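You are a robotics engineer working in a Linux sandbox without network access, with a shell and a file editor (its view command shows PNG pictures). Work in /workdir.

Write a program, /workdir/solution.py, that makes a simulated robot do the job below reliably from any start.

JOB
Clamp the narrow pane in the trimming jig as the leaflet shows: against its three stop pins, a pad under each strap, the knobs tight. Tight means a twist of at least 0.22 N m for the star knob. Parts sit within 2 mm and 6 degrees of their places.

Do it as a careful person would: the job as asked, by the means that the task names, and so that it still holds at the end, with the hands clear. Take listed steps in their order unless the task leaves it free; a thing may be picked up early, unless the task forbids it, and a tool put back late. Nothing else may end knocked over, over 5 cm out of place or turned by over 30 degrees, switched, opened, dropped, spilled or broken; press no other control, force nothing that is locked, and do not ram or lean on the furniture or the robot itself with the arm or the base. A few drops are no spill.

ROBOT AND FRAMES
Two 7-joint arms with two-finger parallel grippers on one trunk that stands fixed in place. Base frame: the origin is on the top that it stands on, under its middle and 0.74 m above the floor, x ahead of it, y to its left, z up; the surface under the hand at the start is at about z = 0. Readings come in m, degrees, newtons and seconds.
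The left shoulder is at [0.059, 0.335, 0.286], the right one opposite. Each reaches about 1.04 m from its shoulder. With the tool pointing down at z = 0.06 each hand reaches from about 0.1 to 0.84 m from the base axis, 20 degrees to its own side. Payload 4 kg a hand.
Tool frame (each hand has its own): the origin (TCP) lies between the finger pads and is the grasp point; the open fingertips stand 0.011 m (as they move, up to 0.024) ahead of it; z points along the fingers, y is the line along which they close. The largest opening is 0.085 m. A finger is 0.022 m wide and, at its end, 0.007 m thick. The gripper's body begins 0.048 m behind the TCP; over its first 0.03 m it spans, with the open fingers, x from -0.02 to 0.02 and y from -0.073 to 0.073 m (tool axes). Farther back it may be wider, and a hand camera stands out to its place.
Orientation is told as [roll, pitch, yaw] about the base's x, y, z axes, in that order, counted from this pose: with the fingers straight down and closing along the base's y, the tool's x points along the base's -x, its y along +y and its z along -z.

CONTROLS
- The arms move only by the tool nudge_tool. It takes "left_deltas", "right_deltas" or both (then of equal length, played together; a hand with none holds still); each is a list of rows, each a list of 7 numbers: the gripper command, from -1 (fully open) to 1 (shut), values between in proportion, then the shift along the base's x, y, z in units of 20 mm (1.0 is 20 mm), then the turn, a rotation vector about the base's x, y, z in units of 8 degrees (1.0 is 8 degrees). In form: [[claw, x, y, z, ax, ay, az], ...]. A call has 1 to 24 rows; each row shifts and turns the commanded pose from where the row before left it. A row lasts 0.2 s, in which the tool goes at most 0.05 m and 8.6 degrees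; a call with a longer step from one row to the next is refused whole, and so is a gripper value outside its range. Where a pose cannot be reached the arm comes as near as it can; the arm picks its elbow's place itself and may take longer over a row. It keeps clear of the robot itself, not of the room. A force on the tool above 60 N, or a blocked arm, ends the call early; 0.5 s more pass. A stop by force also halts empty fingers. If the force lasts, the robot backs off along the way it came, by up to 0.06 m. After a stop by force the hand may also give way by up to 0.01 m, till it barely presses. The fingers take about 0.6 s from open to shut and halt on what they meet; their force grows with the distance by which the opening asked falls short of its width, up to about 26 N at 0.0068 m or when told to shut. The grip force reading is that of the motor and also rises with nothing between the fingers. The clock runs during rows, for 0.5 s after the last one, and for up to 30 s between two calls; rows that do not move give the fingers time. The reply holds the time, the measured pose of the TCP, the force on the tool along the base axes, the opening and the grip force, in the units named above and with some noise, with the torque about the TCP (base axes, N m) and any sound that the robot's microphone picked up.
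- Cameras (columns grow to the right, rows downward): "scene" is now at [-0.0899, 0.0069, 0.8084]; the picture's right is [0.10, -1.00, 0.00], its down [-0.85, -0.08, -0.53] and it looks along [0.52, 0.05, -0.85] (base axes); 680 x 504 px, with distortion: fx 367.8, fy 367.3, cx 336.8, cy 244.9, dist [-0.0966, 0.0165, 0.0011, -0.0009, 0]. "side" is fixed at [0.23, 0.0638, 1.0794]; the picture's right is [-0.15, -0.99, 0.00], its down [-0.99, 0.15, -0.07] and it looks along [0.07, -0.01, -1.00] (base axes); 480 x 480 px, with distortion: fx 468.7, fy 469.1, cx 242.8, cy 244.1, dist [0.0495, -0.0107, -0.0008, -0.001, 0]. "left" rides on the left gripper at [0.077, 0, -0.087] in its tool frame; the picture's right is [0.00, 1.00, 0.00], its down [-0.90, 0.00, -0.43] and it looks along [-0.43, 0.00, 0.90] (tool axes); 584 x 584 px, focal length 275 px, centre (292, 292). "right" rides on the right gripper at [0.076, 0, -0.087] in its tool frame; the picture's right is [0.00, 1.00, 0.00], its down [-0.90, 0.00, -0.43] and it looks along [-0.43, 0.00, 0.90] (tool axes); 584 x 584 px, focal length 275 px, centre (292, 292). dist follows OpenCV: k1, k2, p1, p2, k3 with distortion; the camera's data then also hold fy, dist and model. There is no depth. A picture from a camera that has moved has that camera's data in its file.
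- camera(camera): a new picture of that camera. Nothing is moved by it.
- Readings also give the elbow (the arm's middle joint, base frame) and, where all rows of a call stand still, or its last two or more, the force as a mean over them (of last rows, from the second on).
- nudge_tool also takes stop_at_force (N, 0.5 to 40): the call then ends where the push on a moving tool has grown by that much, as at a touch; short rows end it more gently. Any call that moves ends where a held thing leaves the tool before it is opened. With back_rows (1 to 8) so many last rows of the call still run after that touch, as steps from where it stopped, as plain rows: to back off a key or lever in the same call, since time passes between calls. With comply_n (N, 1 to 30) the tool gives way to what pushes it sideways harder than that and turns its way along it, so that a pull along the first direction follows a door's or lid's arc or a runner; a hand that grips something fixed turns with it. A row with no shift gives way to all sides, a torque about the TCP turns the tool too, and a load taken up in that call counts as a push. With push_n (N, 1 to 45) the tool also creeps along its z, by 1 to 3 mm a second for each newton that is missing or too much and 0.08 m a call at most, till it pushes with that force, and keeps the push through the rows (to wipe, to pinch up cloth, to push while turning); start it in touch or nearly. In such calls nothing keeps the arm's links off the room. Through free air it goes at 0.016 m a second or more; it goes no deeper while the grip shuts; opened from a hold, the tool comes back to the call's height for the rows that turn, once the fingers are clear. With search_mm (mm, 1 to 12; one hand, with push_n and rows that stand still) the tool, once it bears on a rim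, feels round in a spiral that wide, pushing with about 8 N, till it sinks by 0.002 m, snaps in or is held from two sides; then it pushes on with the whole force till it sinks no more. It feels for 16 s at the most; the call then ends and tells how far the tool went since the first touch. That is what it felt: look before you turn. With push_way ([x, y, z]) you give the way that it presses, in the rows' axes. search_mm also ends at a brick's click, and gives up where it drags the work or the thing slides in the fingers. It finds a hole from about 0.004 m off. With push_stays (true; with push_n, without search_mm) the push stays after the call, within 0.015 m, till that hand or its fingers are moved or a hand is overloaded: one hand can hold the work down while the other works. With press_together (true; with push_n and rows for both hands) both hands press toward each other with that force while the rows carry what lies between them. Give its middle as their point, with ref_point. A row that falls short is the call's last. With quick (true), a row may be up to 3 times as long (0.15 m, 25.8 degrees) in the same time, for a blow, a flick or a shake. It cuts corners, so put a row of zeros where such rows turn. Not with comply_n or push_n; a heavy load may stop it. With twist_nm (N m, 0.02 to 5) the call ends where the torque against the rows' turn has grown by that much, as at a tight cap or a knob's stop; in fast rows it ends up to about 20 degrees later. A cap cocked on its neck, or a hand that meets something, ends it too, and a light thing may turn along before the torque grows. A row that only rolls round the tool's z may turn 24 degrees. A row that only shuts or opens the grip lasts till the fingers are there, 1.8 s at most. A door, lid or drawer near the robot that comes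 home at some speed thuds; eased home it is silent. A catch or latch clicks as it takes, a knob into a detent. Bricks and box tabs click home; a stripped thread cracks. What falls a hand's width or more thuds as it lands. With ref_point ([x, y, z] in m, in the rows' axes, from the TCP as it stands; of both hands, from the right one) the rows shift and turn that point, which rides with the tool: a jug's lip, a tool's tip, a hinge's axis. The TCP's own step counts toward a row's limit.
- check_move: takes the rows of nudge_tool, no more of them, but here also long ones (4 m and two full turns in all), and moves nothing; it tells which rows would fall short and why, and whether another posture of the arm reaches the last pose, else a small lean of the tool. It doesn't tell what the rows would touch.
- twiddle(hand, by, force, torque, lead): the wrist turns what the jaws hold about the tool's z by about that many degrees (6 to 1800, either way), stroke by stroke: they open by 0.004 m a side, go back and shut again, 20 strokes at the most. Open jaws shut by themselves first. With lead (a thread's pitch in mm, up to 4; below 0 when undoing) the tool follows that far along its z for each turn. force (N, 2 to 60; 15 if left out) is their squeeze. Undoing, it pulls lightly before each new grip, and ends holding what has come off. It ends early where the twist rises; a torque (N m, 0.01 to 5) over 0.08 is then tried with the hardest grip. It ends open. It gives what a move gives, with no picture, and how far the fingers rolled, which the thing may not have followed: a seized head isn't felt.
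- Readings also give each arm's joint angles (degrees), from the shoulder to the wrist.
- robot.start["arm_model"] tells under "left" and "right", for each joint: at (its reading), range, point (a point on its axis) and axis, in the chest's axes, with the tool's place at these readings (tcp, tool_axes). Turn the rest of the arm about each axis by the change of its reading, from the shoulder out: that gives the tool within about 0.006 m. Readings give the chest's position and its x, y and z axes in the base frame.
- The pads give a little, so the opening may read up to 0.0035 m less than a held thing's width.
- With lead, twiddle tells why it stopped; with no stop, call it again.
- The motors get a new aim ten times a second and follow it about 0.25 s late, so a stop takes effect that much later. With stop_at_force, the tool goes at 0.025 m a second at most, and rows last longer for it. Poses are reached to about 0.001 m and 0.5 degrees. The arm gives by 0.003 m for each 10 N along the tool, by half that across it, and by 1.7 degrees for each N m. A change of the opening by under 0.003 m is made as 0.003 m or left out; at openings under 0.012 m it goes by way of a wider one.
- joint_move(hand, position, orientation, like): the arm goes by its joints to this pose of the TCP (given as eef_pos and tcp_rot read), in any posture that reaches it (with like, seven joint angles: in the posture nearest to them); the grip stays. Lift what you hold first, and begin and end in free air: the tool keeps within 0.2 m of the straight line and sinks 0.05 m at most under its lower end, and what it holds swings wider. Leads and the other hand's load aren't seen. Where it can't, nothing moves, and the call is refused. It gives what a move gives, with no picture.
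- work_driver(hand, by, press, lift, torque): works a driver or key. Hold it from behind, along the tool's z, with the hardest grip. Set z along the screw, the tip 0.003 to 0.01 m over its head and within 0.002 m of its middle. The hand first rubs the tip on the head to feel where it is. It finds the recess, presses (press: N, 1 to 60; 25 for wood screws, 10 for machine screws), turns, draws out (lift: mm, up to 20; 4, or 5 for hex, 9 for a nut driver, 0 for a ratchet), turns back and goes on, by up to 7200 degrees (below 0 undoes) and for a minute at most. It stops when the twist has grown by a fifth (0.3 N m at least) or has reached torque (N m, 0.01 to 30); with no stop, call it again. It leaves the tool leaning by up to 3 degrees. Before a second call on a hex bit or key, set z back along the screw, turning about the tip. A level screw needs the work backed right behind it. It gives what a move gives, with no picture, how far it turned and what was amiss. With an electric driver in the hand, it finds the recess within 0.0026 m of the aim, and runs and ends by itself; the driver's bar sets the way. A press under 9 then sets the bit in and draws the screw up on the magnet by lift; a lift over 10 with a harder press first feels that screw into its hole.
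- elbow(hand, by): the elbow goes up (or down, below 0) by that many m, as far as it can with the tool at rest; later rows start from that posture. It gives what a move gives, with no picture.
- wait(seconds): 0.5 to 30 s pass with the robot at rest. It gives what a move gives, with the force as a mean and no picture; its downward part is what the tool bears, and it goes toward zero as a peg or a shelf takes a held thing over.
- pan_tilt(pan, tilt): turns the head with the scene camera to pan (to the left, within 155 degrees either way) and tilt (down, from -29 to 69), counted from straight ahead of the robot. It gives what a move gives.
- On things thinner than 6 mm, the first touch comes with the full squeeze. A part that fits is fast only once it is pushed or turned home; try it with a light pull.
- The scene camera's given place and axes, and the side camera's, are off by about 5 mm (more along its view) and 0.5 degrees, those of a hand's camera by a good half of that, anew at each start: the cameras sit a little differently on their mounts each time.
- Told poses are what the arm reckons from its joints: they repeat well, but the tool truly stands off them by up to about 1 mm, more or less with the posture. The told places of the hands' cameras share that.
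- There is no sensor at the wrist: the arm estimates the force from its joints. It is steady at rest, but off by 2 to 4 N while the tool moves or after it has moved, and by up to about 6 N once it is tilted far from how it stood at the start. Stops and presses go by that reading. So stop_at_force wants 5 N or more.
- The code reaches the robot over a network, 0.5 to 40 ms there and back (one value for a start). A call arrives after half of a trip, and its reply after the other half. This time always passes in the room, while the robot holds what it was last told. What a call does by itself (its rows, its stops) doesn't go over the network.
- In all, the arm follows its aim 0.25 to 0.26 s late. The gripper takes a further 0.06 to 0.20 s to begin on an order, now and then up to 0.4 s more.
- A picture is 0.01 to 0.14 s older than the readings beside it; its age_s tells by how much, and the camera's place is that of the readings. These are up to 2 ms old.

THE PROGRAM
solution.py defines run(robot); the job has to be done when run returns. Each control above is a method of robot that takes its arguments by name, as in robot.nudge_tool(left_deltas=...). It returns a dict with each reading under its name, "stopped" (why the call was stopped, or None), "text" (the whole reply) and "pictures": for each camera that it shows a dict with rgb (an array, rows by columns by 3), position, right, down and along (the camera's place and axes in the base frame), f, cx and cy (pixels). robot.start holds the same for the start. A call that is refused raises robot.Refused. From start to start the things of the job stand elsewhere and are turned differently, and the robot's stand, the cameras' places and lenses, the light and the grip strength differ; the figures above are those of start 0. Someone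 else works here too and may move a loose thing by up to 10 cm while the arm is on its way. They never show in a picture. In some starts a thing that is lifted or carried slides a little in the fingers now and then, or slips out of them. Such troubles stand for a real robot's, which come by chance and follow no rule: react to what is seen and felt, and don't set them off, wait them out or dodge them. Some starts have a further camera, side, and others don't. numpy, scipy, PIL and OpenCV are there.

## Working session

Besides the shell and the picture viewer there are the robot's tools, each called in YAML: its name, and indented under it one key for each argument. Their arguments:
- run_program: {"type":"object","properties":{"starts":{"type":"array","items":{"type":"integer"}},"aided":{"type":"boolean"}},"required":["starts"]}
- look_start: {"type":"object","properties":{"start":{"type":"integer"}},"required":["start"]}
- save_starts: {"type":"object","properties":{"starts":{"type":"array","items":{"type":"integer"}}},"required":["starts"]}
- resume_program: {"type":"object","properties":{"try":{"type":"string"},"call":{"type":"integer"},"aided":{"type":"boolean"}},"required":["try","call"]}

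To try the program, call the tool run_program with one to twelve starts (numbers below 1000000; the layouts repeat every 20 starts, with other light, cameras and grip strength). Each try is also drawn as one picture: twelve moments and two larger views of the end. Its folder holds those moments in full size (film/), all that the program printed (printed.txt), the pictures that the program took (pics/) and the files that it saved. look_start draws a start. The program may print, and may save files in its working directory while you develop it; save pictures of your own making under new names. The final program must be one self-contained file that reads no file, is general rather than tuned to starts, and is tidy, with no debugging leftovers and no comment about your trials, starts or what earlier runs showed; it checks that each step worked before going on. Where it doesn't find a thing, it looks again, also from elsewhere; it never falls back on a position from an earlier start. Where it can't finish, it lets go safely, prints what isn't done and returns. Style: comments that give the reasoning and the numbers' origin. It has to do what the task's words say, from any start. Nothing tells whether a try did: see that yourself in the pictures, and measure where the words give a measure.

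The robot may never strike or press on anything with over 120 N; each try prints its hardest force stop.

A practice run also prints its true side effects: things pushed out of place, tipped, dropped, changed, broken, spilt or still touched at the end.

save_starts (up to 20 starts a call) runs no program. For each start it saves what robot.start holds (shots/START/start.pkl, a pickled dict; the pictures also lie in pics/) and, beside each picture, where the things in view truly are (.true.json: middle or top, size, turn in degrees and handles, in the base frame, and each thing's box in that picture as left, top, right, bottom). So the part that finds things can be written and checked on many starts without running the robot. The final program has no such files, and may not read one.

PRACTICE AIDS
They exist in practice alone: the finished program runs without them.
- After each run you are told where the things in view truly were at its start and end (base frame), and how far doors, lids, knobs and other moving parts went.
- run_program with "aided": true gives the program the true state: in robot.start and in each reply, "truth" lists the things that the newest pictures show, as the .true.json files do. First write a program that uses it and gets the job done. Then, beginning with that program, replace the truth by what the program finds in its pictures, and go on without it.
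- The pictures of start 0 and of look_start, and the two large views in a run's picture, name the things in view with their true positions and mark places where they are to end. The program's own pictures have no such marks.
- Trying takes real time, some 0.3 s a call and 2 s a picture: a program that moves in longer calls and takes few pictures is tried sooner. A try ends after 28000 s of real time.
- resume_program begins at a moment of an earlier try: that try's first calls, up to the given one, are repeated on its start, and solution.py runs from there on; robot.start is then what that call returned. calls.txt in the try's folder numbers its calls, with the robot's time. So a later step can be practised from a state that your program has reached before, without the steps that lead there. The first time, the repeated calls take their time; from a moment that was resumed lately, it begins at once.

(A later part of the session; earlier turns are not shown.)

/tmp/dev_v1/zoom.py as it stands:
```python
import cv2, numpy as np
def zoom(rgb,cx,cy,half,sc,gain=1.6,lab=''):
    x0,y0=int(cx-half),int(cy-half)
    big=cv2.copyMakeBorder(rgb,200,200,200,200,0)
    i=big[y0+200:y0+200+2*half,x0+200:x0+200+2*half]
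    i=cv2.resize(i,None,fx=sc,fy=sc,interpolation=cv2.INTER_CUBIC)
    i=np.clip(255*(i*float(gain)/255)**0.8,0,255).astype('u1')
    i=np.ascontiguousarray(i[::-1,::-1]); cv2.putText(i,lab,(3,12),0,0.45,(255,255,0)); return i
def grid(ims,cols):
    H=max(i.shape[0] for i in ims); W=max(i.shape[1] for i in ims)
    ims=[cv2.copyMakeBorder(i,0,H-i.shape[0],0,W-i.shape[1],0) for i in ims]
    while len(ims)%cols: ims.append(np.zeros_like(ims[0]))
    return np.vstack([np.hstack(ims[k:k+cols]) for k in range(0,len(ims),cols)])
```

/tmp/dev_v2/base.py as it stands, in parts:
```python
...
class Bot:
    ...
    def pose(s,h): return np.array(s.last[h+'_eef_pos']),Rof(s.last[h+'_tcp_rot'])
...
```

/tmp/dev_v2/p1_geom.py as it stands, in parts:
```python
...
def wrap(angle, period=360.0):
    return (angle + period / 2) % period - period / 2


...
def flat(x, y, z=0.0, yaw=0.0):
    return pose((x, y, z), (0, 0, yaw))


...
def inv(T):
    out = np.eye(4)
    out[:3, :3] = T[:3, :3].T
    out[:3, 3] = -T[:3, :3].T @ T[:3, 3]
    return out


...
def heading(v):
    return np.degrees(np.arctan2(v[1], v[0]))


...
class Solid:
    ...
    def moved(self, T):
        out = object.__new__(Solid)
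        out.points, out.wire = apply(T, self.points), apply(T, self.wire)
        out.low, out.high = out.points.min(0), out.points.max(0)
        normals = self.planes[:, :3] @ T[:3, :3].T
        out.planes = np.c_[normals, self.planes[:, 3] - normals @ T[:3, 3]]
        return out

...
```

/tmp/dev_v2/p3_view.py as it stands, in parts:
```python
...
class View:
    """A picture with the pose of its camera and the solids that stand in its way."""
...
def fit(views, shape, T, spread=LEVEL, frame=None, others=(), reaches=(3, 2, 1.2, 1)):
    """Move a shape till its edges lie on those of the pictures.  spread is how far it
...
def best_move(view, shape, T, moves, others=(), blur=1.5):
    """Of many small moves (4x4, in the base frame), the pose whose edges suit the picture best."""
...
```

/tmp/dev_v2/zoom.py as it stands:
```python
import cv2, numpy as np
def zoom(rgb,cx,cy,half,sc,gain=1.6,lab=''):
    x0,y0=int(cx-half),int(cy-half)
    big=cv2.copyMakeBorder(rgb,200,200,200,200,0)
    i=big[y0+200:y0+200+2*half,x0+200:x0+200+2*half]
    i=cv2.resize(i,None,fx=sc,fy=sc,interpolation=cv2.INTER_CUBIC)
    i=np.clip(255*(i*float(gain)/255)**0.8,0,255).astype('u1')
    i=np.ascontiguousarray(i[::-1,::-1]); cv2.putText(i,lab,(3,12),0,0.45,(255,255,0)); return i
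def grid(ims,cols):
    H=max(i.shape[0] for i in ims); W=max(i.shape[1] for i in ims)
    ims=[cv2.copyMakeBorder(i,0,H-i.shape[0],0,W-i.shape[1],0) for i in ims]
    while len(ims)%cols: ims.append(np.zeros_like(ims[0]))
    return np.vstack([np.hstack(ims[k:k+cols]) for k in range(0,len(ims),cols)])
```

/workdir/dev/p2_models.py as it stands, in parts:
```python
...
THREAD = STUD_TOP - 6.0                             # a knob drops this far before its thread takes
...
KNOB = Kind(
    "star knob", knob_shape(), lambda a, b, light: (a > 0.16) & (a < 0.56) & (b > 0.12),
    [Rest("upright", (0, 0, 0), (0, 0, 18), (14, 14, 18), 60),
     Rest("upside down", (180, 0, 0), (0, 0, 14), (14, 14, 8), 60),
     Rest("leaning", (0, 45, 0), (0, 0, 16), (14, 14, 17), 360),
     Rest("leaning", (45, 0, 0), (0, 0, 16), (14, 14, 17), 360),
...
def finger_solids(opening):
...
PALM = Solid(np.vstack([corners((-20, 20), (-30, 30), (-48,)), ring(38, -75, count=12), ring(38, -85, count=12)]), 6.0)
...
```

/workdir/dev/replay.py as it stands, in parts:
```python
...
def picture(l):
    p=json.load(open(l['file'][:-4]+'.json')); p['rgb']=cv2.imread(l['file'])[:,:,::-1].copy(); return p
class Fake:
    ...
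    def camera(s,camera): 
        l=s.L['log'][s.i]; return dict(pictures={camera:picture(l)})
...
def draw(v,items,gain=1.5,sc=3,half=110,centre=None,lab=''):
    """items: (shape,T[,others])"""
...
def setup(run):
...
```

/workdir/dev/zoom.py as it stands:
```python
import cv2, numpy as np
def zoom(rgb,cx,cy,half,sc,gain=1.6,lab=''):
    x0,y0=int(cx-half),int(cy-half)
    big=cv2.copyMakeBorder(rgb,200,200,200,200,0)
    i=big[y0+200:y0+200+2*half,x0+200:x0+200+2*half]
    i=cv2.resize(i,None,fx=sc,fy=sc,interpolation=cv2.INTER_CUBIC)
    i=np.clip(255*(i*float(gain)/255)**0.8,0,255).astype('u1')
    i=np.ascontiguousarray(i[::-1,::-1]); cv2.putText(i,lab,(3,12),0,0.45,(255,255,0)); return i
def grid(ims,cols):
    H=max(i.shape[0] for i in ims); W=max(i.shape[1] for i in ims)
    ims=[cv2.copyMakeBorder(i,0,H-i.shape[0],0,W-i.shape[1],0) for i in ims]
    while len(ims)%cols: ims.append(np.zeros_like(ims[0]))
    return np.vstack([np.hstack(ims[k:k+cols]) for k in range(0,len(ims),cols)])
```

View /tmp/m.png

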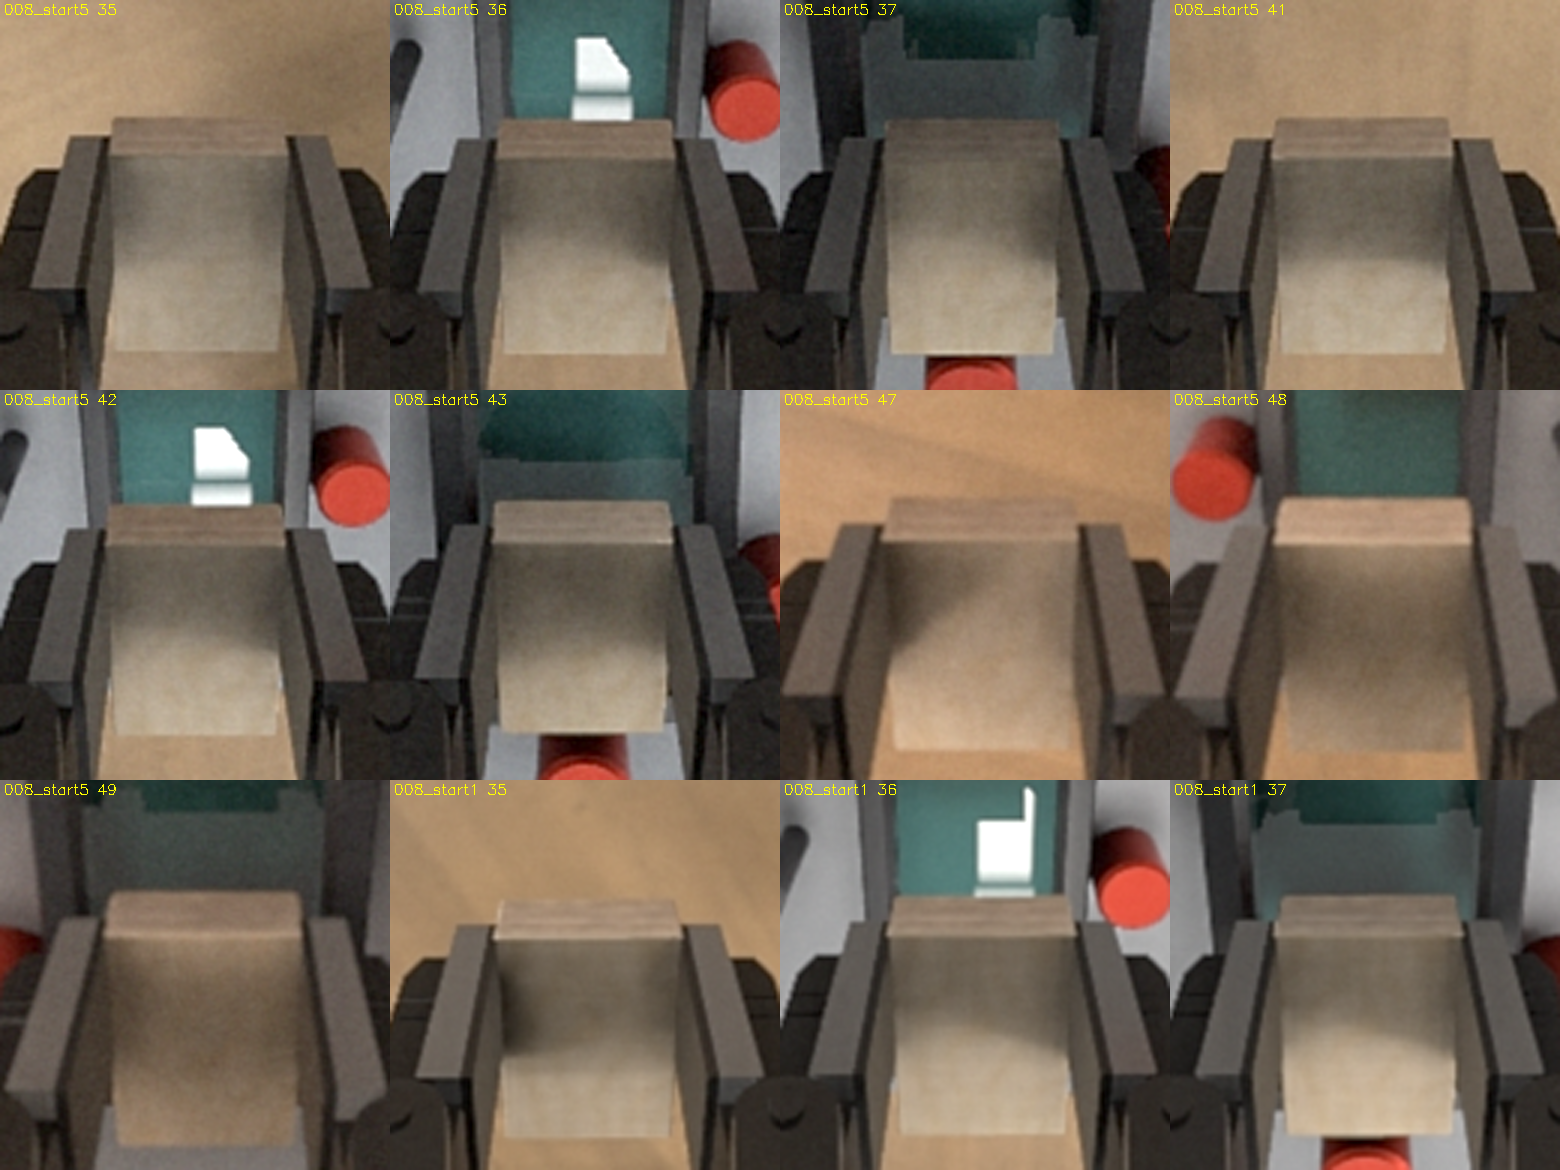

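```bash
cd /workdir && sed -n 372,400p runs/008_start2/printed.txt | cut -c1-230; echo; sed -n 330,352p runs/008_start5/printed.txt | cut -c1-230; echo; sed -n 268,296p runs/008_start0/printed.txt | grep -v "hop \|things" | cut -c1-200; sed -n 98,118p runs/008_start2/printed.txt | grep -v "hop \|things"| cut -c1-200; grep -h "twiddle" runs/008_*/printed.txt | cut -c1-220
```

```text
      hop right [399. -46. 128.] 0 [ 22.  33. -27. 102.  19.  50.  72.] off 1.0 769.5
      [pic 74 call 375]
      jig [0.23 0.19 0.15] -0.22 0.83
      gauge [-0.01  0.01] 39.92 0.9
      twiddle {'stopped': None, 't': 836.3, 'fingers rolled': 864.0, 'strokes': 6} [ 45.9  34.5   8.5 103.9  -6.7  43.  -48.4] [-0.4  0.7 -3.2]
      [pic 75 call 378]
      jig [0.08 0.24 0.16] -0.21 0.87
      gauge [ 0.   -0.02] 36.84 0.77
      twiddle {'stopped': None, 't': 905.3, 'fingers rolled': 864.0, 'strokes': 6} [ 43.8  34.8   6.4 104.1  -6.3  42.3 -48.8] [-0.4  0.5 -3.6]
      [pic 76 call 382]
      jig [0.09 0.33 0.21] -0.23 0.86
      gauge [ 0.   -0.03] 33.85 0.78
      stopped: the twist at the wrist rose to the torque asked for
      twiddle {'stopped': 'the twist at the wrist rose to the torque asked for', 't': 954.1, 'fingers rolled': 452.0, 'strokes': 5} [ 51.8  34.8  17.4 105.8 -14.9  41.3 -79.6] [-0.2  0.  -0.8]
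      [pic 77 call 386]
      jig [-0.    0.27  0.08] -0.19 0.78
      gauge [-0.01 -0.02] 32.28 0.81
Trouble: the right arm fell short of [400. -47.  81.].
== right star knob t=963
      [pic 78 call 395]
      things: pin block [405. 270.  19.] 0.81/0.86; stop pin [426. 183.  24.] 0.78/0.81
      jig [0.25 0.27 0.23] -0.2 0.86
      judge end stop pin [0.3 0.4 0. ] -30.0 q0.98 off 0.22 
      judge left stop pin [-0.3 -0.1 -0. ] -60.0 q0.91 off 0.16 
      judge right stop pin [-0.4  0.1 -0. ] -30.0 q0.87 off 0.20 
      judge pane [-0.2  0.7 -0. ] -180.0 q0.80 off 0.11 
      judge left pad [ 1.1 -0.7  0. ] 179.8 q0.84 off 1.01 NOT GOOD
      judge right pad [-0.3 -0.2  0. ] -179.9 q0.84 off 0.25 
      judge left strap [-0.4 -0.2  0. ] -0.0 q0.81 off 0.21 

      twiddle {'stopped': None, 't': 548.3, 'fingers rolled': 864.0, 'strokes': 6} [ 40.9  31.1  10.  111.4  -7.5  38.7 -46.3] [-0.5  1.1 -3.3]
      [pic 70 call 321]
      jig [-0.17  0.17 -0.02] 0.12 0.8
      gauge [ 0.01 -0.01] 36.91 0.79
      twiddle {'stopped': None, 't': 620.5, 'fingers rolled': 864.0, 'strokes': 6} [ 39.   31.3   8.3 111.3  -7.4  38.5 -45.3] [-0.4  0.4 -2.1]
      [pic 71 call 329]
      jig [-0.22  0.08 -0.01] 0.14 0.78
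      gauge [ 0.01 -0.01] 33.85 0.79
      stopped: the twist at the wrist rose to the torque asked for
      twiddle {'stopped': 'the twist at the wrist rose to the torque asked for', 't': 660.1, 'fingers rolled': 451.0, 'strokes': 4} [  54.8   33.3   30.7  113.1  -26.2   40.2 -108.5] [-0.7 -0.1 -1.1]
      [pic 72 call 334]
      jig [-0.24  0.35  0.08] 0.13 0.76
      gauge [-0.   -0.01] 32.15 0.88
Trouble: the right arm fell short of [ 401. -103.   84.].
== left star knob t=666
      [pic 73 call 339]
      things: pad [420.  69.  11.] 0.68/0.62; pin block [406. 120.  19.] 0.53/0.88
      jig [ 0.27  0.48 -0.01] 0.14 0.8
      judge end stop pin [ 0.6  0.5 -0. ] -30.0 q0.79 off 0.41 
      judge left stop pin [-0.4 -0.2 -0. ] -30.0 q0.85 off 0.21 
      judge right stop pin [-0.2  0.4 -0. ] -30.0 q0.76 off 0.21 
      judge pane [-0.7  0.7 -0. ] -179.9 q0.74 off 0.00 
      judge left pad [-0.1 -0.7  0. ] 0.0 q0.80 off 0.55 

== left pad t=422
   pick pad upright [354. 143.  39.] left lean 0 cost 1.8 spare 8
      [pic 49 call 254]
      [pic 50 call 257]
      two views [-0.04  0.02  0.66] 0.86 [354.1 142.9  28.2] -0.1
      gripped 27.900000000000002 [ 0.3  0.2 -1. ]
      [pic 51 call 262]
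      load kept [0.35 0.87 0.  ] 0.74 slid [-1.78  0.52  3.24] [-0.1 -1.3 -0.2] 0.79 27.900000000000002
      SLID
   put pad in left pad [355. 135.  60.] lean 1 cost 1.5 spare 8
      [pic 52 call 265]
      load kept [-0.41  0.03 -0.  ] 0.76 slid [ 1.09  0.21 -2.37] [-0.   1.3 -0.1] 0.8 27.900000000000002
      [pic 53 call 267]
      load kept [ 0.07 -0.06 -0.  ] 0.68 slid [ 1.39  0.1  -2.03] [-0.1  0.7  0.1] 0.75 27.900000000000002
      SLID
      jig [-0.1  -0.19  0.09] 0.02 0.85
      lowered [ 0.4   0.19 -0.09] [0.2 0.4 0.3] False
      [pic 54 call 273]
      jig [-0.11 -0.04  0.02] 0.01 0.89
      judge end stop pin [-0.   0.3  0. ] -0.0 q0.97 off 0.15 
      judge left stop pin [-0.3  0.1  0. ] -30.0 q0.94 off 0.15 
      judge right stop pin [-0.2  0.1 -0. ] -60.0 q0.94 off 0.14 
      judge pane [-0.5  1.7 -0. ] 0.0 q0.80 off 0.00 
      judge left pad [ 0.4 -0.9  0. ] -0.6 q0.92 off 0.74 
      judge right pad [-0.3  0.8  0. ] 179.8 q0.88 off 0.64 
      [pic 22 call 110]
      two views [-0.01  0.12 -0.35] 0.81 [425.6 183.4  -0.3] 0.0
      gripped 18.0 [ 0.7 -0.3  0.7]
      [pic 23 call 120]
      load kept [-0.35  0.3  -0.  ] 0.91 slid [-0.2   0.23 -0.18] [-0.   1.6 -0. ] 0.9 18.0
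   put stop pin in right stop pin [319. -50.  48.] lean 0 cost 0.9 spare 12
      [pic 24 call 124]
      load kept [-0.17  0.65 -0.  ] 0.44 slid [ 2.37 -0.71  9.47] [ 0.1 -1.3 -0. ] 0.66 18.0
      SLID
      [pic 25 call 126]
      load kept [ 0.1  -0.12 -0.  ] 0.82 slid [-5.84 -0.24  6.58] [ 0.  17.8  0. ] 0.83 18.0
      jig [-0.01 -0.26  0.15] -0.08 0.91
      lowered [-0.14 -0.22  3.02] [ 0.4  0.9 -0.4] False
      [pic 26 call 132]
      jig [-0.38 -0.13  0.19] -0.11 0.91
      judge end stop pin [0.3 0.1 0. ] -30.0 q0.98 off 0.15 
      judge left stop pin [-0.2 -0.2  0. ] -60.0 q0.97 off 0.13 
      judge right stop pin [-0.2  0.1  0. ] -30.0 q0.97 off 0.10 
== pane t=202
      twiddle {'stopped': None, 't': 672.1, 'fingers rolled': 850.0, 'strokes': 6} [-12.   47.8 -64.9 114.6  55.5  55.7 169.1] [ 0.5 -0.4 -2.2]
      twiddle {'stopped': None, 't': 741.9, 'fingers rolled': 850.0, 'strokes': 6} [-12.9  50.1 -66.3 113.5  55.6  57.4 169.4] [ 1.2 -0.4 -2.4]
      twiddle {'stopped': 'it turns too hard, or the strokes slip, at about 0.36 N m', 't': 790.3, 'fingers rolled': 450.0, 'strokes': 5} [ -9.6  45.3 -59.2 114.   51.   52.1 143.7] [ 0.6 -0.3 -0.1]
      twiddle {'stopped': 'the twist at the wrist rose to the torque asked for', 't': 830.1, 'fingers rolled': 143.0, 'strokes': 5} [  9.4  32.5 -26.9 115.3  24.1  37.2  45.7] [ 0.1 -0.6  1. ]
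      twiddle {'stopped': None, 't': 932.4, 'fingers rolled': 840.0, 'strokes': 6} [  2.9  50.  -60.6 104.8  52.5  58.2 163.3] [ 1.1 -0.7 -2. ]
      twiddle {'stopped': None, 't': 1003.7, 'fingers rolled': 840.0, 'strokes': 6} [  2.9  50.6 -61.2 104.9  53.6  58.7 161.7] [ 0.6 -0.7 -1. ]
      twiddle {'stopped': 'the twist at the wrist rose to the torque asked for', 't': 1070.4, 'fingers rolled': 493.0, 'strokes': 7} [ 20.   37.8 -28.9 105.4  26.4  43.5  52.3] [ 0.4  0.2 -1.7]
      twiddle {'stopped': 'the twist at the wrist rose to the torque asked for', 't': 1083.7, 'fingers rolled': 1.0, 'strokes': 2} [ 16.3  39.3 -34.4 105.4  30.8  44.8  68. ] [ 0.2 -0.4 -0.1]
      twiddle {'stopped': None, 't': 641.6, 'fingers rolled': 850.0, 'strokes': 6} [ -4.3  48.7 -67.6 116.6  56.   56.  168.7] [ 1.2 -0.3 -2.1]
      twiddle {'stopped': None, 't': 709.6, 'fingers rolled': 850.0, 'strokes': 6} [ -3.1  49.2 -67.6 117.   58.   56.7 166.4] [ 0.4  0.7 -3. ]
      twiddle {'stopped': 'the twist at the wrist rose to the torque asked for', 't': 757.6, 'fingers rolled': 449.0, 'strokes': 5} [ -1.4  45.4 -61.8 116.9  53.   51.8 141.6] [ 0.5  0.7 -0.2]
      twiddle {'stopped': 'it turns too hard, or the strokes slip, at about 0.37 N m', 't': 808.0, 'fingers rolled': 195.0, 'strokes': 5} [ 43.2  28.    5.9 118.3  -5.3  34.  -54.1] [0.2 0.3 2.3]
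      twiddle {'stopped': 'the twist at the wrist rose to the torque asked for', 't': 843.8, 'fingers rolled': 137.0, 'strokes': 4} [ 20.3  30.9 -25.7 117.8  22.8  35.9  32.1] [0.7 1.2 1.5]
      twiddle {'stopped': None, 't': 557.0, 'fingers rolled': 864.0, 'strokes': 6} [ 52.8  40.4   7.7  91.1  -5.9  49.5 -52.9] [-0.3  0.3 -2.5]
      twiddle {'stopped': None, 't': 628.5, 'fingers rolled': 864.0, 'strokes': 6} [ 51.6  40.7   5.6  91.   -3.9  49.2 -54.6] [ 0.1  0.8 -2.7]
      twiddle {'stopped': 'the twist at the wrist rose to the torque asked for', 't': 667.8, 'fingers rolled': 429.0, 'strokes': 4} [  69.3   44.1   35.8   92.9  -30.7   53.1 -148.4] [-0.1  0.3 -1. ]
      twiddle {'stopped': 'the twist at the wrist rose to the torque asked for', 't': 724.8, 'fingers rolled': 168.0, 'strokes': 5} [ 65.8  42.6  29.6  93.1 -25.7  50.9 -34.3] [-0.2  0.2  0.7]
      twiddle {'stopped': None, 't': 836.3, 'fingers rolled': 864.0, 'strokes': 6} [ 45.9  34.5   8.5 103.9  -6.7  43.  -48.4] [-0.4  0.7 -3.2]
      twiddle {'stopped': None, 't': 905.3, 'fingers rolled': 864.0, 'strokes': 6} [ 43.8  34.8   6.4 104.1  -6.3  42.3 -48.8] [-0.4  0.5 -3.6]
      twiddle {'stopped': 'the twist at the wrist rose to the torque asked for', 't': 954.1, 'fingers rolled': 452.0, 'strokes': 5} [ 51.8  34.8  17.4 105.8 -14.9  41.3 -79.6] [-0.2  0.  -0.8]
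      twiddle {'stopped': 'the twist at the wrist rose to the torque asked for', 't': 1002.5, 'fingers rolled': 16.0, 'strokes': 2} [ 26.4  36.3 -19.7 104.7  17.6  41.9  53.4] [ 0.1 -0.7  0.3]
      twiddle {'stopped': None, 't': 548.3, 'fingers rolled': 864.0, 'strokes': 6} [ 40.9  31.1  10.  111.4  -7.5  38.7 -46.3] [-0.5  1.1 -3.3]
      twiddle {'stopped': None, 't': 620.5, 'fingers rolled': 864.0, 'strokes': 6} [ 39.   31.3   8.3 111.3  -7.4  38.5 -45.3] [-0.4  0.4 -2.1]
      twiddle {'stopped': 'the twist at the wrist rose to the torque asked for', 't': 660.1, 'fingers rolled': 451.0, 'strokes': 4} [  54.8   33.3   30.7  113.1  -26.2   40.2 -108.5] [-0.7 -0.1 -1.1]
      twiddle {'stopped': 'the twist at the wrist rose to the torque asked for', 't': 716.0, 'fingers rolled': 1.0, 'strokes': 2} [ 37.5  48.6 -26.4  80.5  23.5  56.4  88.8] [-0.1  1.3  0.5]
      twiddle {'stopped': None, 't': 898.0, 'fingers rolled': 864.0, 'strokes': 6} [ 30.2  27.3  10.9 119.5  -7.8  34.1 -42.8] [ 0.1  0.4 -3.2]
      twiddle {'stopped': None, 't': 965.5, 'fingers rolled': 864.0, 'strokes': 6} [ 30.9  27.8  11.5 119.5  -8.   34.  -43.4] [-0.8  1.3 -3.4]
      twiddle {'stopped': 'the twist at the wrist rose to the torque asked for', 't': 1004.9, 'fingers rolled': 451.0, 'strokes': 4} [  47.9   31.    36.3  120.6  -30.    37.6 -111.4] [-0.2  0.8 -2. ]
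      twiddle {'stopped': 'the twist at the wrist rose to the torque asked for', 't': 1057.8, 'fingers rolled': 17.0, 'strokes': 2} [ 46.9  56.8 -23.8  60.9  21.7  66.1  91.3] [-0.6  0.5  0.4]
      twiddle {'stopped': None, 't': 554.5, 'fingers rolled': 850.0, 'strokes': 6} [-13.1  48.3 -65.4 114.4  55.   55.4 170.1] [ 0.7 -0.8 -2.2]
      twiddle {'stopped': None, 't': 624.9, 'fingers rolled': 850.0, 'strokes': 6} [-13.2  49.4 -66.2 114.3  56.   56.4 169.4] [ 0.8 -0.3 -1.9]
      twiddle {'stopped': 'the twist at the wrist rose to the torque asked for', 't': 683.8, 'fingers rolled': 451.0, 'strokes': 6} [ -6.   41.4 -51.6 114.2  45.2  47.2 118.3] [ 1.5 -0.5 -1.6]
      twiddle {'stopped': 'the twist at the wrist rose to the torque asked for', 't': 703.2, 'fingers rolled': 1.0, 'strokes': 2} [  3.3  34.7 -35.1 114.9  30.4  39.5  67.7] [0.9 0.2 0.5]
      twiddle {'stopped': None, 't': 808.8, 'fingers rolled': 840.0, 'strokes': 6} [  3.   49.7 -60.3 104.9  52.3  58.1 163.3] [ 0.2 -0.3 -1.7]
      twiddle {'stopped': None, 't': 876.9, 'fingers rolled': 840.0, 'strokes': 6} [  1.9  51.9 -62.2 104.1  53.1  59.7 163.4] [ 1.2 -0.8 -2.5]
      twiddle {'stopped': 'the twist at the wrist rose to the torque asked for', 't': 939.0, 'fingers rolled': 492.0, 'strokes': 6} [ 22.2  36.7 -25.5 105.7  23.4  42.6  42.4] [ 0.6 -1.  -0.2]
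      twiddle {'stopped': None, 't': 1007.7, 'fingers rolled': 358.0, 'strokes': 8} [ 16.9  38.8 -33.  105.5  29.6  44.3  63.9] [0.8 0.1 0.2]
      twiddle {'stopped': 'the twist at the wrist rose to the torque asked for', 't': 1021.7, 'fingers rolled': 1.0, 'strokes': 2} [ 16.8  39.  -33.6 105.3  30.   44.7  65.4] [ 0.4 -0.9  0. ]
      twiddle {'stopped': None, 't': 550.6, 'fingers rolled': 864.0, 'strokes': 6} [ 52.9  40.2   8.   91.9  -6.3  48.4 -52.2] [-0.7  0.2 -3.7]
      twiddle {'stopped': None, 't': 618.5, 'fingers rolled': 864.0, 'strokes': 6} [ 50.4  40.1   4.9  92.7  -5.1  46.9 -53. ] [-0.8  0.  -3.9]
      twiddle {'stopped': 'the twist at the wrist rose to the torque asked for', 't': 659.0, 'fingers rolled': 432.0, 'strokes': 4} [  64.3   42.4   27.    92.8  -23.3   50.5 -120. ] [-0.6 -0.1 -2.1]
      twiddle {'stopped': 'the twist at the wrist rose to the torque asked for', 't': 688.2, 'fingers rolled': 8.0, 'strokes': 2} [ 76.3  48.   48.8  93.6 -41.3  57.7 -34.2] [-0.7 -0.2 -0.1]
      twiddle {'stopped': None, 't': 824.0, 'fingers rolled': 840.0, 'strokes': 6} [ 16.9  54.3 -57.   90.6  49.7  62.9 167.5] [-0.5 -0.2 -2.3]
      twiddle {'stopped': None, 't': 894.8, 'fingers rolled': 840.0, 'strokes': 6} [ 17.4  54.9 -57.4  90.9  51.5  63.7 166.3] [-1.   0.  -3.2]
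      twiddle {'stopped': 'the twist at the wrist rose to the torque asked for', 't': 954.1, 'fingers rolled': 493.0, 'strokes': 6} [ 34.1  43.1 -22.6  91.   19.9  50.1  40.6] [-0.6 -0.7 -1.1]
      twiddle {'stopped': 'the twist at the wrist rose to the torque asked for', 't': 972.5, 'fingers rolled': 2.0, 'strokes': 2} [ 28.8  45.2 -31.9  91.1  28.5  52.   69.7] [-0.1  0.6  0.6]
```

```bash
cd /workdir && grep -n "twiddle" runs/008_start6/calls.txt; sed -n 372,383p runs/008_start6/calls.txt; python3 - <<'E'
exec(open('/workdir/dev/replay.py').read())
L,job,b=setup('008_start6')
for h in b.hands: print(h.side,h.arm.signs,h.arm.low,h.arm.high)
E
cat > solution.py <<'E'
import numpy as np
def run(robot):
    np.set_printoptions(precision=3,suppress=True)
    print([k for k in robot.start])
    def show(tag,r): print(tag,r['t'],r['stopped'],r['left_tcp_rot'],r['left_torque'],r['left_opening'],r['left_grip_force'],r['left_joint angles'][6],r.get('fingers rolled'))
    r=robot.twiddle(hand='left',by=144,lead=1.25,torque=0.3); show('tw',r); print(r['text'])
    def roll(c,a,still=3,**kw):
        n=int(abs(a)/8)+1
        return robot.nudge_tool(left_deltas=[[c,0,0,0,0,0,-a/n/8]]*n+[[c,0,0,0,0,0,0]]*still,**kw)
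    claw=1-2*51/85
    r=roll(claw,-144); show('back',r)
    r=robot.twiddle(hand='left',by=144,lead=1.25,torque=0.3); show('tw',r)
    r=roll(claw,-144); show('back',r)
    r=robot.twiddle(hand='left',by=144,lead=1.25,torque=0.3); show('tw',r)
    r=roll(claw,-120); show('back',r)
    for k in range(4): show('free',roll(claw,5))
    c=robot.camera(camera='left'); print([k for k in c])
    r=robot.nudge_tool(left_deltas=[[1,0,0,0,0,0,0]]); show('shut',r)
    for k in range(24):
        r=roll(1,4,6); show('step %d'%k,r)
        if k%2==0: robot.camera(camera='left')
    for k in range(6): show('undo',roll(1,-3,6)); robot.camera(camera='left')
    r=robot.nudge_tool(left_deltas=[[claw,0,0,0,0,0,0]]); show('open',r)
    robot.camera(camera='left')
E
```

```text
318:318 554.5 s twiddle
323:323 624.9 s twiddle
328:328 683.8 s twiddle
336:336 703.2 s twiddle
369:369 808.8 s twiddle
373:373 876.9 s twiddle
381:381 939.0 s twiddle
385:385 1007.7 s twiddle
389:389 1021.7 s twiddle
372 813.9 s nudge_tool
373 876.9 s twiddle
374 876.9 s camera
375 881.1 s nudge_tool
376 882.0 s nudge_tool
377 883.0 s nudge_tool
378 883.9 s nudge_tool
379 884.9 s nudge_tool
380 885.8 s nudge_tool
381 939.0 s twiddle
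382 939.0 s camera
383 940.9 s nudge_tool
left [-1.  1.  1.  1.  1.  1.  1.] [-175. -126. -175.    2. -175. -117. -175.] [175. 126. 175. 145. 175. 117. 175.]
right [ 1.  1. -1.  1. -1.  1. -1.] [-175. -126. -175.    2. -175. -117. -175.] [175. 126. 175. 145. 175. 117. 175.]
```

resume_program:
  try: "008_start6"
  call: 380

```text
start 6: the program ran to its end; ended at 1001 s after 62 calls; force stops 0; side effects: none; picture: runs/009_start6/film.png
truly, at the start (base frame, m): stop pin middle [0.574, 0.444, 0.017], turned 127.0 degrees; stop pin middle [0.493, 0.337, 0.017], turned -22.0 degrees; stop pin middle [0.548, 0.271, 0.017], turned 0.0 degrees; narrow framed pane middle [0.273, 0.361, 0.005], turned 117.0 degrees; plywood pad middle [0.195, -0.03, 0.006], turned 28.0 degrees; short clamp strap middle [0.415, -0.067, 0.006], turned -56.0 degrees; plywood pad middle [0.287, -0.072, 0.006], turned -84.0 degrees; short clamp strap middle [0.335, -0.185, 0.006], turned -69.0 degrees; star knob middle [0.112, -0.238, 0.011], turned 45.0 degrees; star knob middle [0.256, -0.268, 0.011], turned 79.0 degrees; pin block middle [0.405, 0.37, 0.01], turned -90.0 degrees; leaflet middle [0.628, 0.008, 0.133], turned -100.0 degrees; masking tape middle [0.715, 0.58, 0.013], turned -90.0 degrees
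truly, at the end (base frame, m): stop pin middle [0.318, 0.05, 0.023], turned 69.0 degrees; stop pin middle [0.355, 0.184, 0.023], turned -55.0 degrees; stop pin middle [0.319, 0.15, 0.023], turned -63.0 degrees; narrow framed pane middle [0.355, 0.1, 0.025], turned 90.0 degrees; plywood pad middle [0.355, 0.055, 0.034], turned 90.0 degrees; short clamp strap middle [0.393, 0.145, 0.046], turned -90.0 degrees; plywood pad middle [0.355, 0.145, 0.034], turned -89.0 degrees; short clamp strap middle [0.393, 0.055, 0.046], turned -90.0 degrees; star knob middle [0.399, 0.145, 0.063], turned -4.0 degrees; star knob middle [0.399, 0.055, 0.063], turned 69.0 degrees; leaflet middle [0.628, 0.008, 0.133], turned -100.0 degrees; pin block middle [0.405, 0.37, 0.01], turned -90.0 degrees
 0.2, 127.4] [-0.21, 0.0, -0.11] 0.0343 40.6 3.5 None
step 0 943.0 None [-0.2, 0.2, 123.4] [0.02, -0.09, -0.02] 0.0343 40.7 6.6 None
step 1 944.9 None [-0.2, 0.2, 119.6] [0.02, -0.03, 0.05] 0.0343 40.8 9.6 None
step 2 946.9 None [-0.2, 0.2, 115.4] [0.21, 0.13, -0.06] 0.0343 40.5 12.9 None
step 3 948.9 None [-0.2, 0.2, 111.6] [0.11, -0.27, 0.03] 0.0343 40.9 15.8 None
step 4 950.8 None [-0.2, 0.2, 107.5] [0.23, -0.12, -0.15] 0.0343 40.4 19.0 None
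step 5 952.8 None [-0.2, 0.2, 103.5] [0.35, 0.24, -0.18] 0.0343 40.7 22.2 None
step 6 954.7 None [-0.2, 0.2, 99.6] [0.2, -0.18, -0.19] 0.0343 40.8 25.2 None
step 7 956.7 None [-0.5, 0.1, 95.4] [-0.04, -0.56, -0.03] 0.0343 40.6 28.2 None
step 8 958.6 None [-0.5, 0.0, 91.5] [0.12, -0.52, -0.04] 0.0343 40.8 31.2 None
step 9 960.6 None [-0.5, 0.1, 87.5] [0.0, -0.23, -0.04] 0.0343 40.9 34.3 None
step 10 962.5 None [-0.5, 0.1, 83.4] [0.12, -0.43, 0.02] 0.0343 41.1 37.6 None
step 11 964.5 None [-0.7, 0.1, 79.5] [0.1, -0.14, -0.08] 0.0343 40.7 40.5 None
step 12 966.5 None [-0.8, 0.2, 75.2] [-0.12, -0.32, -0.06] 0.0343 41.1 43.9 None
step 13 968.5 None [-0.8, 0.0, 71.5] [-0.01, -0.32, 0.01] 0.0343 40.4 46.7 None
step 14 970.4 None [-0.8, 0.1, 67.6] [0.15, -0.49, -0.08] 0.0343 40.9 49.9 None
step 15 972.4 None [-0.9, 0.1, 63.6] [-0.14, -0.23, -0.06] 0.0343 40.5 53.1 None
step 16 974.3 None [-0.8, 0.0, 59.6] [0.11, -0.11, 0.1] 0.0343 40.9 56.2 None
step 17 976.3 None [-0.7, 0.2, 55.8] [-0.26, -0.2, 0.09] 0.0343 40.7 59.5 None
step 18 978.2 None [-0.6, 0.0, 51.6] [0.0, -0.16, 0.23] 0.0343 40.6 62.6 None
step 19 980.2 None [-0.7, 0.1, 48.0] [0.0, 0.09, 0.2] 0.0343 40.8 65.7 None
step 20 982.1 None [-0.6, 0.0, 43.8] [-0.03, -0.05, 0.19] 0.0343 40.8 68.9 None
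step 21 984.1 None [-0.4, -0.2, 39.6] [-0.15, -0.19, 0.01] 0.0343 41.2 72.2 None
step 22 986.1 None [-0.4, -0.1, 35.5] [-0.06, -0.11, 0.0] 0.0343 41.4 75.4 None
step 23 988.0 None [-0.4, -0.1, 31.4] [0.01, 0.08, -0.05] 0.0341 40.9 78.8 None
undo 990.0 None [-0.4, -0.1, 34.0] [-0.29, -0.09, -0.08] 0.0341 40.5 76.7 None
undo 992.0 None [-0.4, -0.1, 37.0] [0.4, 0.04, -0.38] 0.0341 40.9 74.3 None
undo 994.0 None [-0.4, -0.1, 40.1] [0.15, 0.24, -0.16] 0.0341 40.7 71.7 None
undo 995.9 None [-0.3, -0.1, 43.2] [-0.18, -0.19, -0.29] 0.0341 40.6 69.3 None
undo 997.9 None [-0.3, -0.1, 46.1] [-0.14, -0.05, -0.17] 0.0341 40.7 67.0 None
undo 999.9 None [-0.3, -0.1, 49.2] [0.08, -0.03, -0.29] 0.0341 41.1 64.5 None
open 1000.9 None [-0.3, -0.1, 49.2] [0.09, 0.02, -0.13] 0.0513 0.1 64.5 None
```

```bash
cd /workdir && head -c 4500 runs/009_start6/printed.txt; ls runs/009_start6/pics | tail -30 | tr '\n' ' '
```

```text
['stopped', 'text', 't', 'left_eef_pos', 'left_tcp_rot', 'left_wrist_force', 'left_torque', 'left_opening', 'left_grip_force', 'left_joint angles', 'left_elbow', 'right_eef_pos', 'right_tcp_rot', 'right_wrist_force', 'right_torque', 'right_opening', 'right_grip_force', 'right_joint angles', 'right_elbow', "left joints allow a turn about the tool's z of", 'chest position', 'chest axes', 'head pan, tilt', 'pictures', 'arm_model']
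tw 903.4 None [0.0, -0.2, 27.2] [-0.02, -0.1, -0.18] 0.0513 0.1 82.7 144.0
t: 903.4
left_eef_pos: [0.3989, 0.0547, 0.0865]
left_tcp_rot: [0.0, -0.2, 27.2]
left_wrist_force: [0.8, 0.2, -1.4]
left_mean force: [0.77, 0.36, -1.28]
left_torque: [-0.02, -0.1, -0.18]
left_opening: 0.0513
left_grip_force: 0.1
left_joint angles: [13.6, 40.4, -38.9, 105.0, 34.3, 46.8, 82.7]
left_elbow: [0.3239, 0.2731, 0.6091]
right_eef_pos: [0.2896, -0.6621, 0.336]
right_tcp_rot: [-0.3, 0.1, 60.3]
right_wrist_force: [1.0, 0.1, -0.5]
right_mean force: [0.94, 0.09, -0.54]
right_torque: [0.06, 0.18, -0.11]
right_opening: 0.0851
right_grip_force: 0.1
right_joint angles: [-90.1, 18.3, -47.9, 85.5, 13.7, 81.9, -77.9]
right_elbow: [0.052, -0.458, 0.6871]
chest position: [0.0001, 0.0, 0.2859]
chest axes: [[1.0, 0.0, 0.0], [0.0, 1.0, 0.0], [0.0, 0.0, 1.0]]
head pan, tilt: [-0.1, 62.0]
fingers rolled: 144.0
strokes: 3
back 908.3 None [0.1, -0.3, 171.2] [-0.03, -0.06, -0.07] 0.0513 0.1 -29.7 None
tw 916.7 None [0.1, 0.1, 27.3] [-0.16, 0.03, -0.04] 0.0513 0.0 82.8 144.0
back 921.6 None [0.2, 0.0, 171.3] [0.17, 0.15, -0.09] 0.0513 0.1 -29.9 None
tw 930.3 None [-0.1, 0.1, 27.2] [-0.1, -0.06, 0.02] 0.0513 0.2 82.5 144.0
back 934.7 None [-0.1, 0.1, 147.4] [-0.03, -0.05, -0.15] 0.0513 0.0 -12.0 None
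free 936.0 None [-0.1, 0.1, 142.6] [0.06, 0.12, -0.09] 0.0513 0.1 -8.2 None
free 937.3 None [-0.2, 0.1, 137.3] [0.07, 0.02, -0.19] 0.0513 0.1 -4.1 None
free 938.7 None [-0.1, 0.2, 132.3] [0.1, -0.09, 0.03] 0.0513 0.1 -0.3 None
free 940.0 None [-0.2, 0.2, 127.4] [-0.27, -0.05, -0.12] 0.0513 0.1 3.5 None
['stopped', 'text', 'taken', 'pictures']
shut 941.0 None [-0.2, 0.2, 127.4] [-0.21, 0.0, -0.11] 0.0343 40.6 3.5 None
step 0 943.0 None [-0.2, 0.2, 123.4] [0.02, -0.09, -0.02] 0.0343 40.7 6.6 None
step 1 944.9 None [-0.2, 0.2, 119.6] [0.02, -0.03, 0.05] 0.0343 40.8 9.6 None
step 2 946.9 None [-0.2, 0.2, 115.4] [0.21, 0.13, -0.06] 0.0343 40.5 12.9 None
step 3 948.9 None [-0.2, 0.2, 111.6] [0.11, -0.27, 0.03] 0.0343 40.9 15.8 None
step 4 950.8 None [-0.2, 0.2, 107.5] [0.23, -0.12, -0.15] 0.0343 40.4 19.0 None
step 5 952.8 None [-0.2, 0.2, 103.5] [0.35, 0.24, -0.18] 0.0343 40.7 22.2 None
step 6 954.7 None [-0.2, 0.2, 99.6] [0.2, -0.18, -0.19] 0.0343 40.8 25.2 None
step 7 956.7 None [-0.5, 0.1, 95.4] [-0.04, -0.56, -0.03] 0.0343 40.6 28.2 None
step 8 958.6 None [-0.5, 0.0, 91.5] [0.12, -0.52, -0.04] 0.0343 40.8 31.2 None
step 9 960.6 None [-0.5, 0.1, 87.5] [0.0, -0.23, -0.04] 0.0343 40.9 34.3 None
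step 10 962.5 None [-0.5, 0.1, 83.4] [0.12, -0.43, 0.02] 0.0343 41.1 37.6 None
step 11 964.5 None [-0.7, 0.1, 79.5] [0.1, -0.14, -0.08] 0.0343 40.7 40.5 None
step 12 966.5 None [-0.8, 0.2, 75.2] [-0.12, -0.32, -0.06] 0.0343 41.1 43.9 None
step 13 968.5 None [-0.8, 0.0, 71.5] [-0.01, -0.32, 0.01] 0.0343 40.4 46.7 None
step 14 970.4 None [-0.8, 0.1, 67.6] [0.15, -0.49, -0.08] 0.0343 40.9 49.9 None
step 15 972.4 None [-0.9, 0.1, 63.6] [-0.14, -0.23, -0.06] 0.0343 40.5 53.1 None
step 16 974.3 None [-0.8, 0.0, 59.6] [0.11, -0.11, 0.1] 0.0343 40.9 56.2 None
step 17 976.3 None [-0.7, 0.2, 55.8] [-0.26, -0.2, 0.09] 0.0343 40.7 59.5 None
step 18 978.2 None [-0.6, 0.0, 51.6] [0.0, -0.16, 0.23] 0.0343 40.6 62.6 None
step 19 980.2 None [-0.7, 0.1, 48.0] [0.0, 0.09, 0.2] 0.0343 40.8 65.7 None
step 20 982.1 None [-0.6, 0.0, 43.8] [-0.03, -0.05, 0.19] 0.0343 40.8 68.9 None
step 21 984.1 None [-0.4, -0.2, 39.6] [-0.15, -0.19, 0.01] 0.0343 41.2 72.2 None
step 22 986.1 None [-0.4, -0.1, 35.5] [-0.06, -0.11, 0.0] 0.0343 41.4 75.4 None
step 23 988.0 None [-0.4, -0.1, 31.4] [0.01, 0.08, -0.05] 0.0341 40.9 78.8 None
undo 990.0 None [-0.4, -0.1, 34.0] [-0.29, -0.09, -0.08] 0.0341 40.5 76.7 None
undo 992.0 None [-0.4, -0.1, 37.0] [0.4, 0.04, -0.38] 0.0341 40.9 74.3 None
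undo 994.0 None [-0.4, -0.1, 40.1] [0.15, 0.24, -0.16] 0.0341 40.7 71.7 None
undo 995.9 None [-0.3, -0.1, 43.2] [-0.18, -0.19, -0.29] 0.0341 40.6 69.3 None
undo 997.9 None [-0.3, -0.1, 46.1] [-0.14, -0.05, -0.17] 0.0341 40.7 67.0 None
undo 999.9 None [-0.3, -0.1, 49.2] [0.08, -0.03, -0.29] 0.0341 41.1 64.5 None
456_left.json 456_left.png 459_left.json 459_left.png 462_left.json 462_left.png 465_left.json 465_left.png 468_left.json 468_left.png 471_left.json 471_left.png 475_left.json 475_left.png 478_left.json 478_left.png 481_left.json 481_left.png 483_left.json 483_left.png 485_left.json 485_left.png 487_left.json 487_left.png 489_left.json 489_left.png 491_left.json 491_left.png 493_left.json 493_left.png 
```

```bash
cd /workdir && cat > /tmp/a.py <<'E'
exec(open('/workdir/dev/replay.py').read())
L,job,b=setup('008_start6')
h=b.hands[0]; seat=b.seats[-1]
ims=[]
T=None
for f in sorted(glob.glob('runs/009_start6/pics/4*_left.png')):
    n=int(os.path.basename(f)[:3])
    if n<430: continue
    p=picture(dict(file=f)); v=View(p); v.frame=v.told@h.mount
    tool=v.told@inv(pose((76.3,0,-86.7),(-20,-20,88.33)))
    v.blockers=[s.moved(tool) for s in finger_solids(34)+[PALM]]
    T0=b.jig@seat.pose
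    moves=np.array([T0 @ flat(0, 0, z - THREAD, turn) @ inv(T0) for z in np.arange(31,34,0.5) for turn in range(0, 60, 2)])
    T,q=fit([v], KNOB.shape, best_move(v, KNOB.shape, T0, moves, blur=1.0)[0], (0.7, 0.7, 0.5, 0, 0, 10), reaches=(2, 1.2, 1))
    ty=heading(-tool[:,0]); ky=heading(T[:,0])
    print(n,'tool %.1f knob %.1f rel %.1f'%(ty,ky%60,wrap(ky-ty,60)),(inv(T0)@T)[:3,3],round(q,2))
    ims.append(draw(v,[(KNOB.shape,T)],half=65,sc=2,lab=str(n),gain=1.2))
ims=ims[-15:]
cv2.imwrite('/tmp/m.png',np.vstack([np.hstack(ims[k:k+5]) for k in (0,5,10)]))
E
python3 /tmp/a.py
```

```text
441 tool 127.3 knob 18.6 rel 11.3 [ 0.57 -0.05 -7.92] 0.89
444 tool 123.4 knob 13.8 rel 10.4 [ 0.31 -0.3  -7.68] 0.9
447 tool 115.3 knob 5.7 rel 10.4 [ 0.21 -0.21 -8.03] 0.88
450 tool 107.5 knob 57.8 rel 10.3 [ 0.45 -0.42 -8.04] 0.88
453 tool 99.5 knob 50.0 rel 10.5 [ 0.19 -0.46 -8.11] 0.88
456 tool 91.4 knob 41.8 rel 10.4 [ 0.23 -0.41 -8.12] 0.9
459 tool 83.3 knob 33.8 rel 10.5 [-0.01 -0.36 -8.12] 0.91
462 tool 75.1 knob 25.6 rel 10.5 [ 0.17 -0.41 -8.46] 0.91
465 tool 67.5 knob 17.9 rel 10.4 [ 0.16 -0.27 -8.03] 0.92
468 tool 59.5 knob 10.1 rel 10.6 [ 0.09 -0.26 -8.15] 0.94
471 tool 51.5 knob 2.4 rel 10.8 [ 0.17 -0.18 -8.58] 0.92
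475 tool 43.7 knob 55.2 rel 11.5 [ 0.13 -0.22 -8.19] 0.91
478 tool 35.4 knob 52.0 rel 16.6 [ 0.06 -0.32 -8.18] 0.89
481 tool 33.9 knob 54.0 rel 20.1 [-0.01 -0.11 -8.52] 0.9
483 tool 36.9 knob 57.2 rel 20.2 [ 0.15 -0.4  -8.63] 0.91
485 tool 40.1 knob 0.3 rel 20.2 [ 0.01 -0.29 -8.51] 0.92
487 tool 43.2 knob 3.2 rel 20.0 [-0.1  -0.34 -8.53] 0.91
489 tool 46.1 knob 6.1 rel 20.0 [-0.1  -0.28 -8.25] 0.92
491 tool 49.1 knob 9.2 rel 20.1 [ 0.07 -0.4  -8.38] 0.92
493 tool 49.2 knob 9.2 rel 20.1 [ 0.04 -0.46 -8.25] 0.91
```

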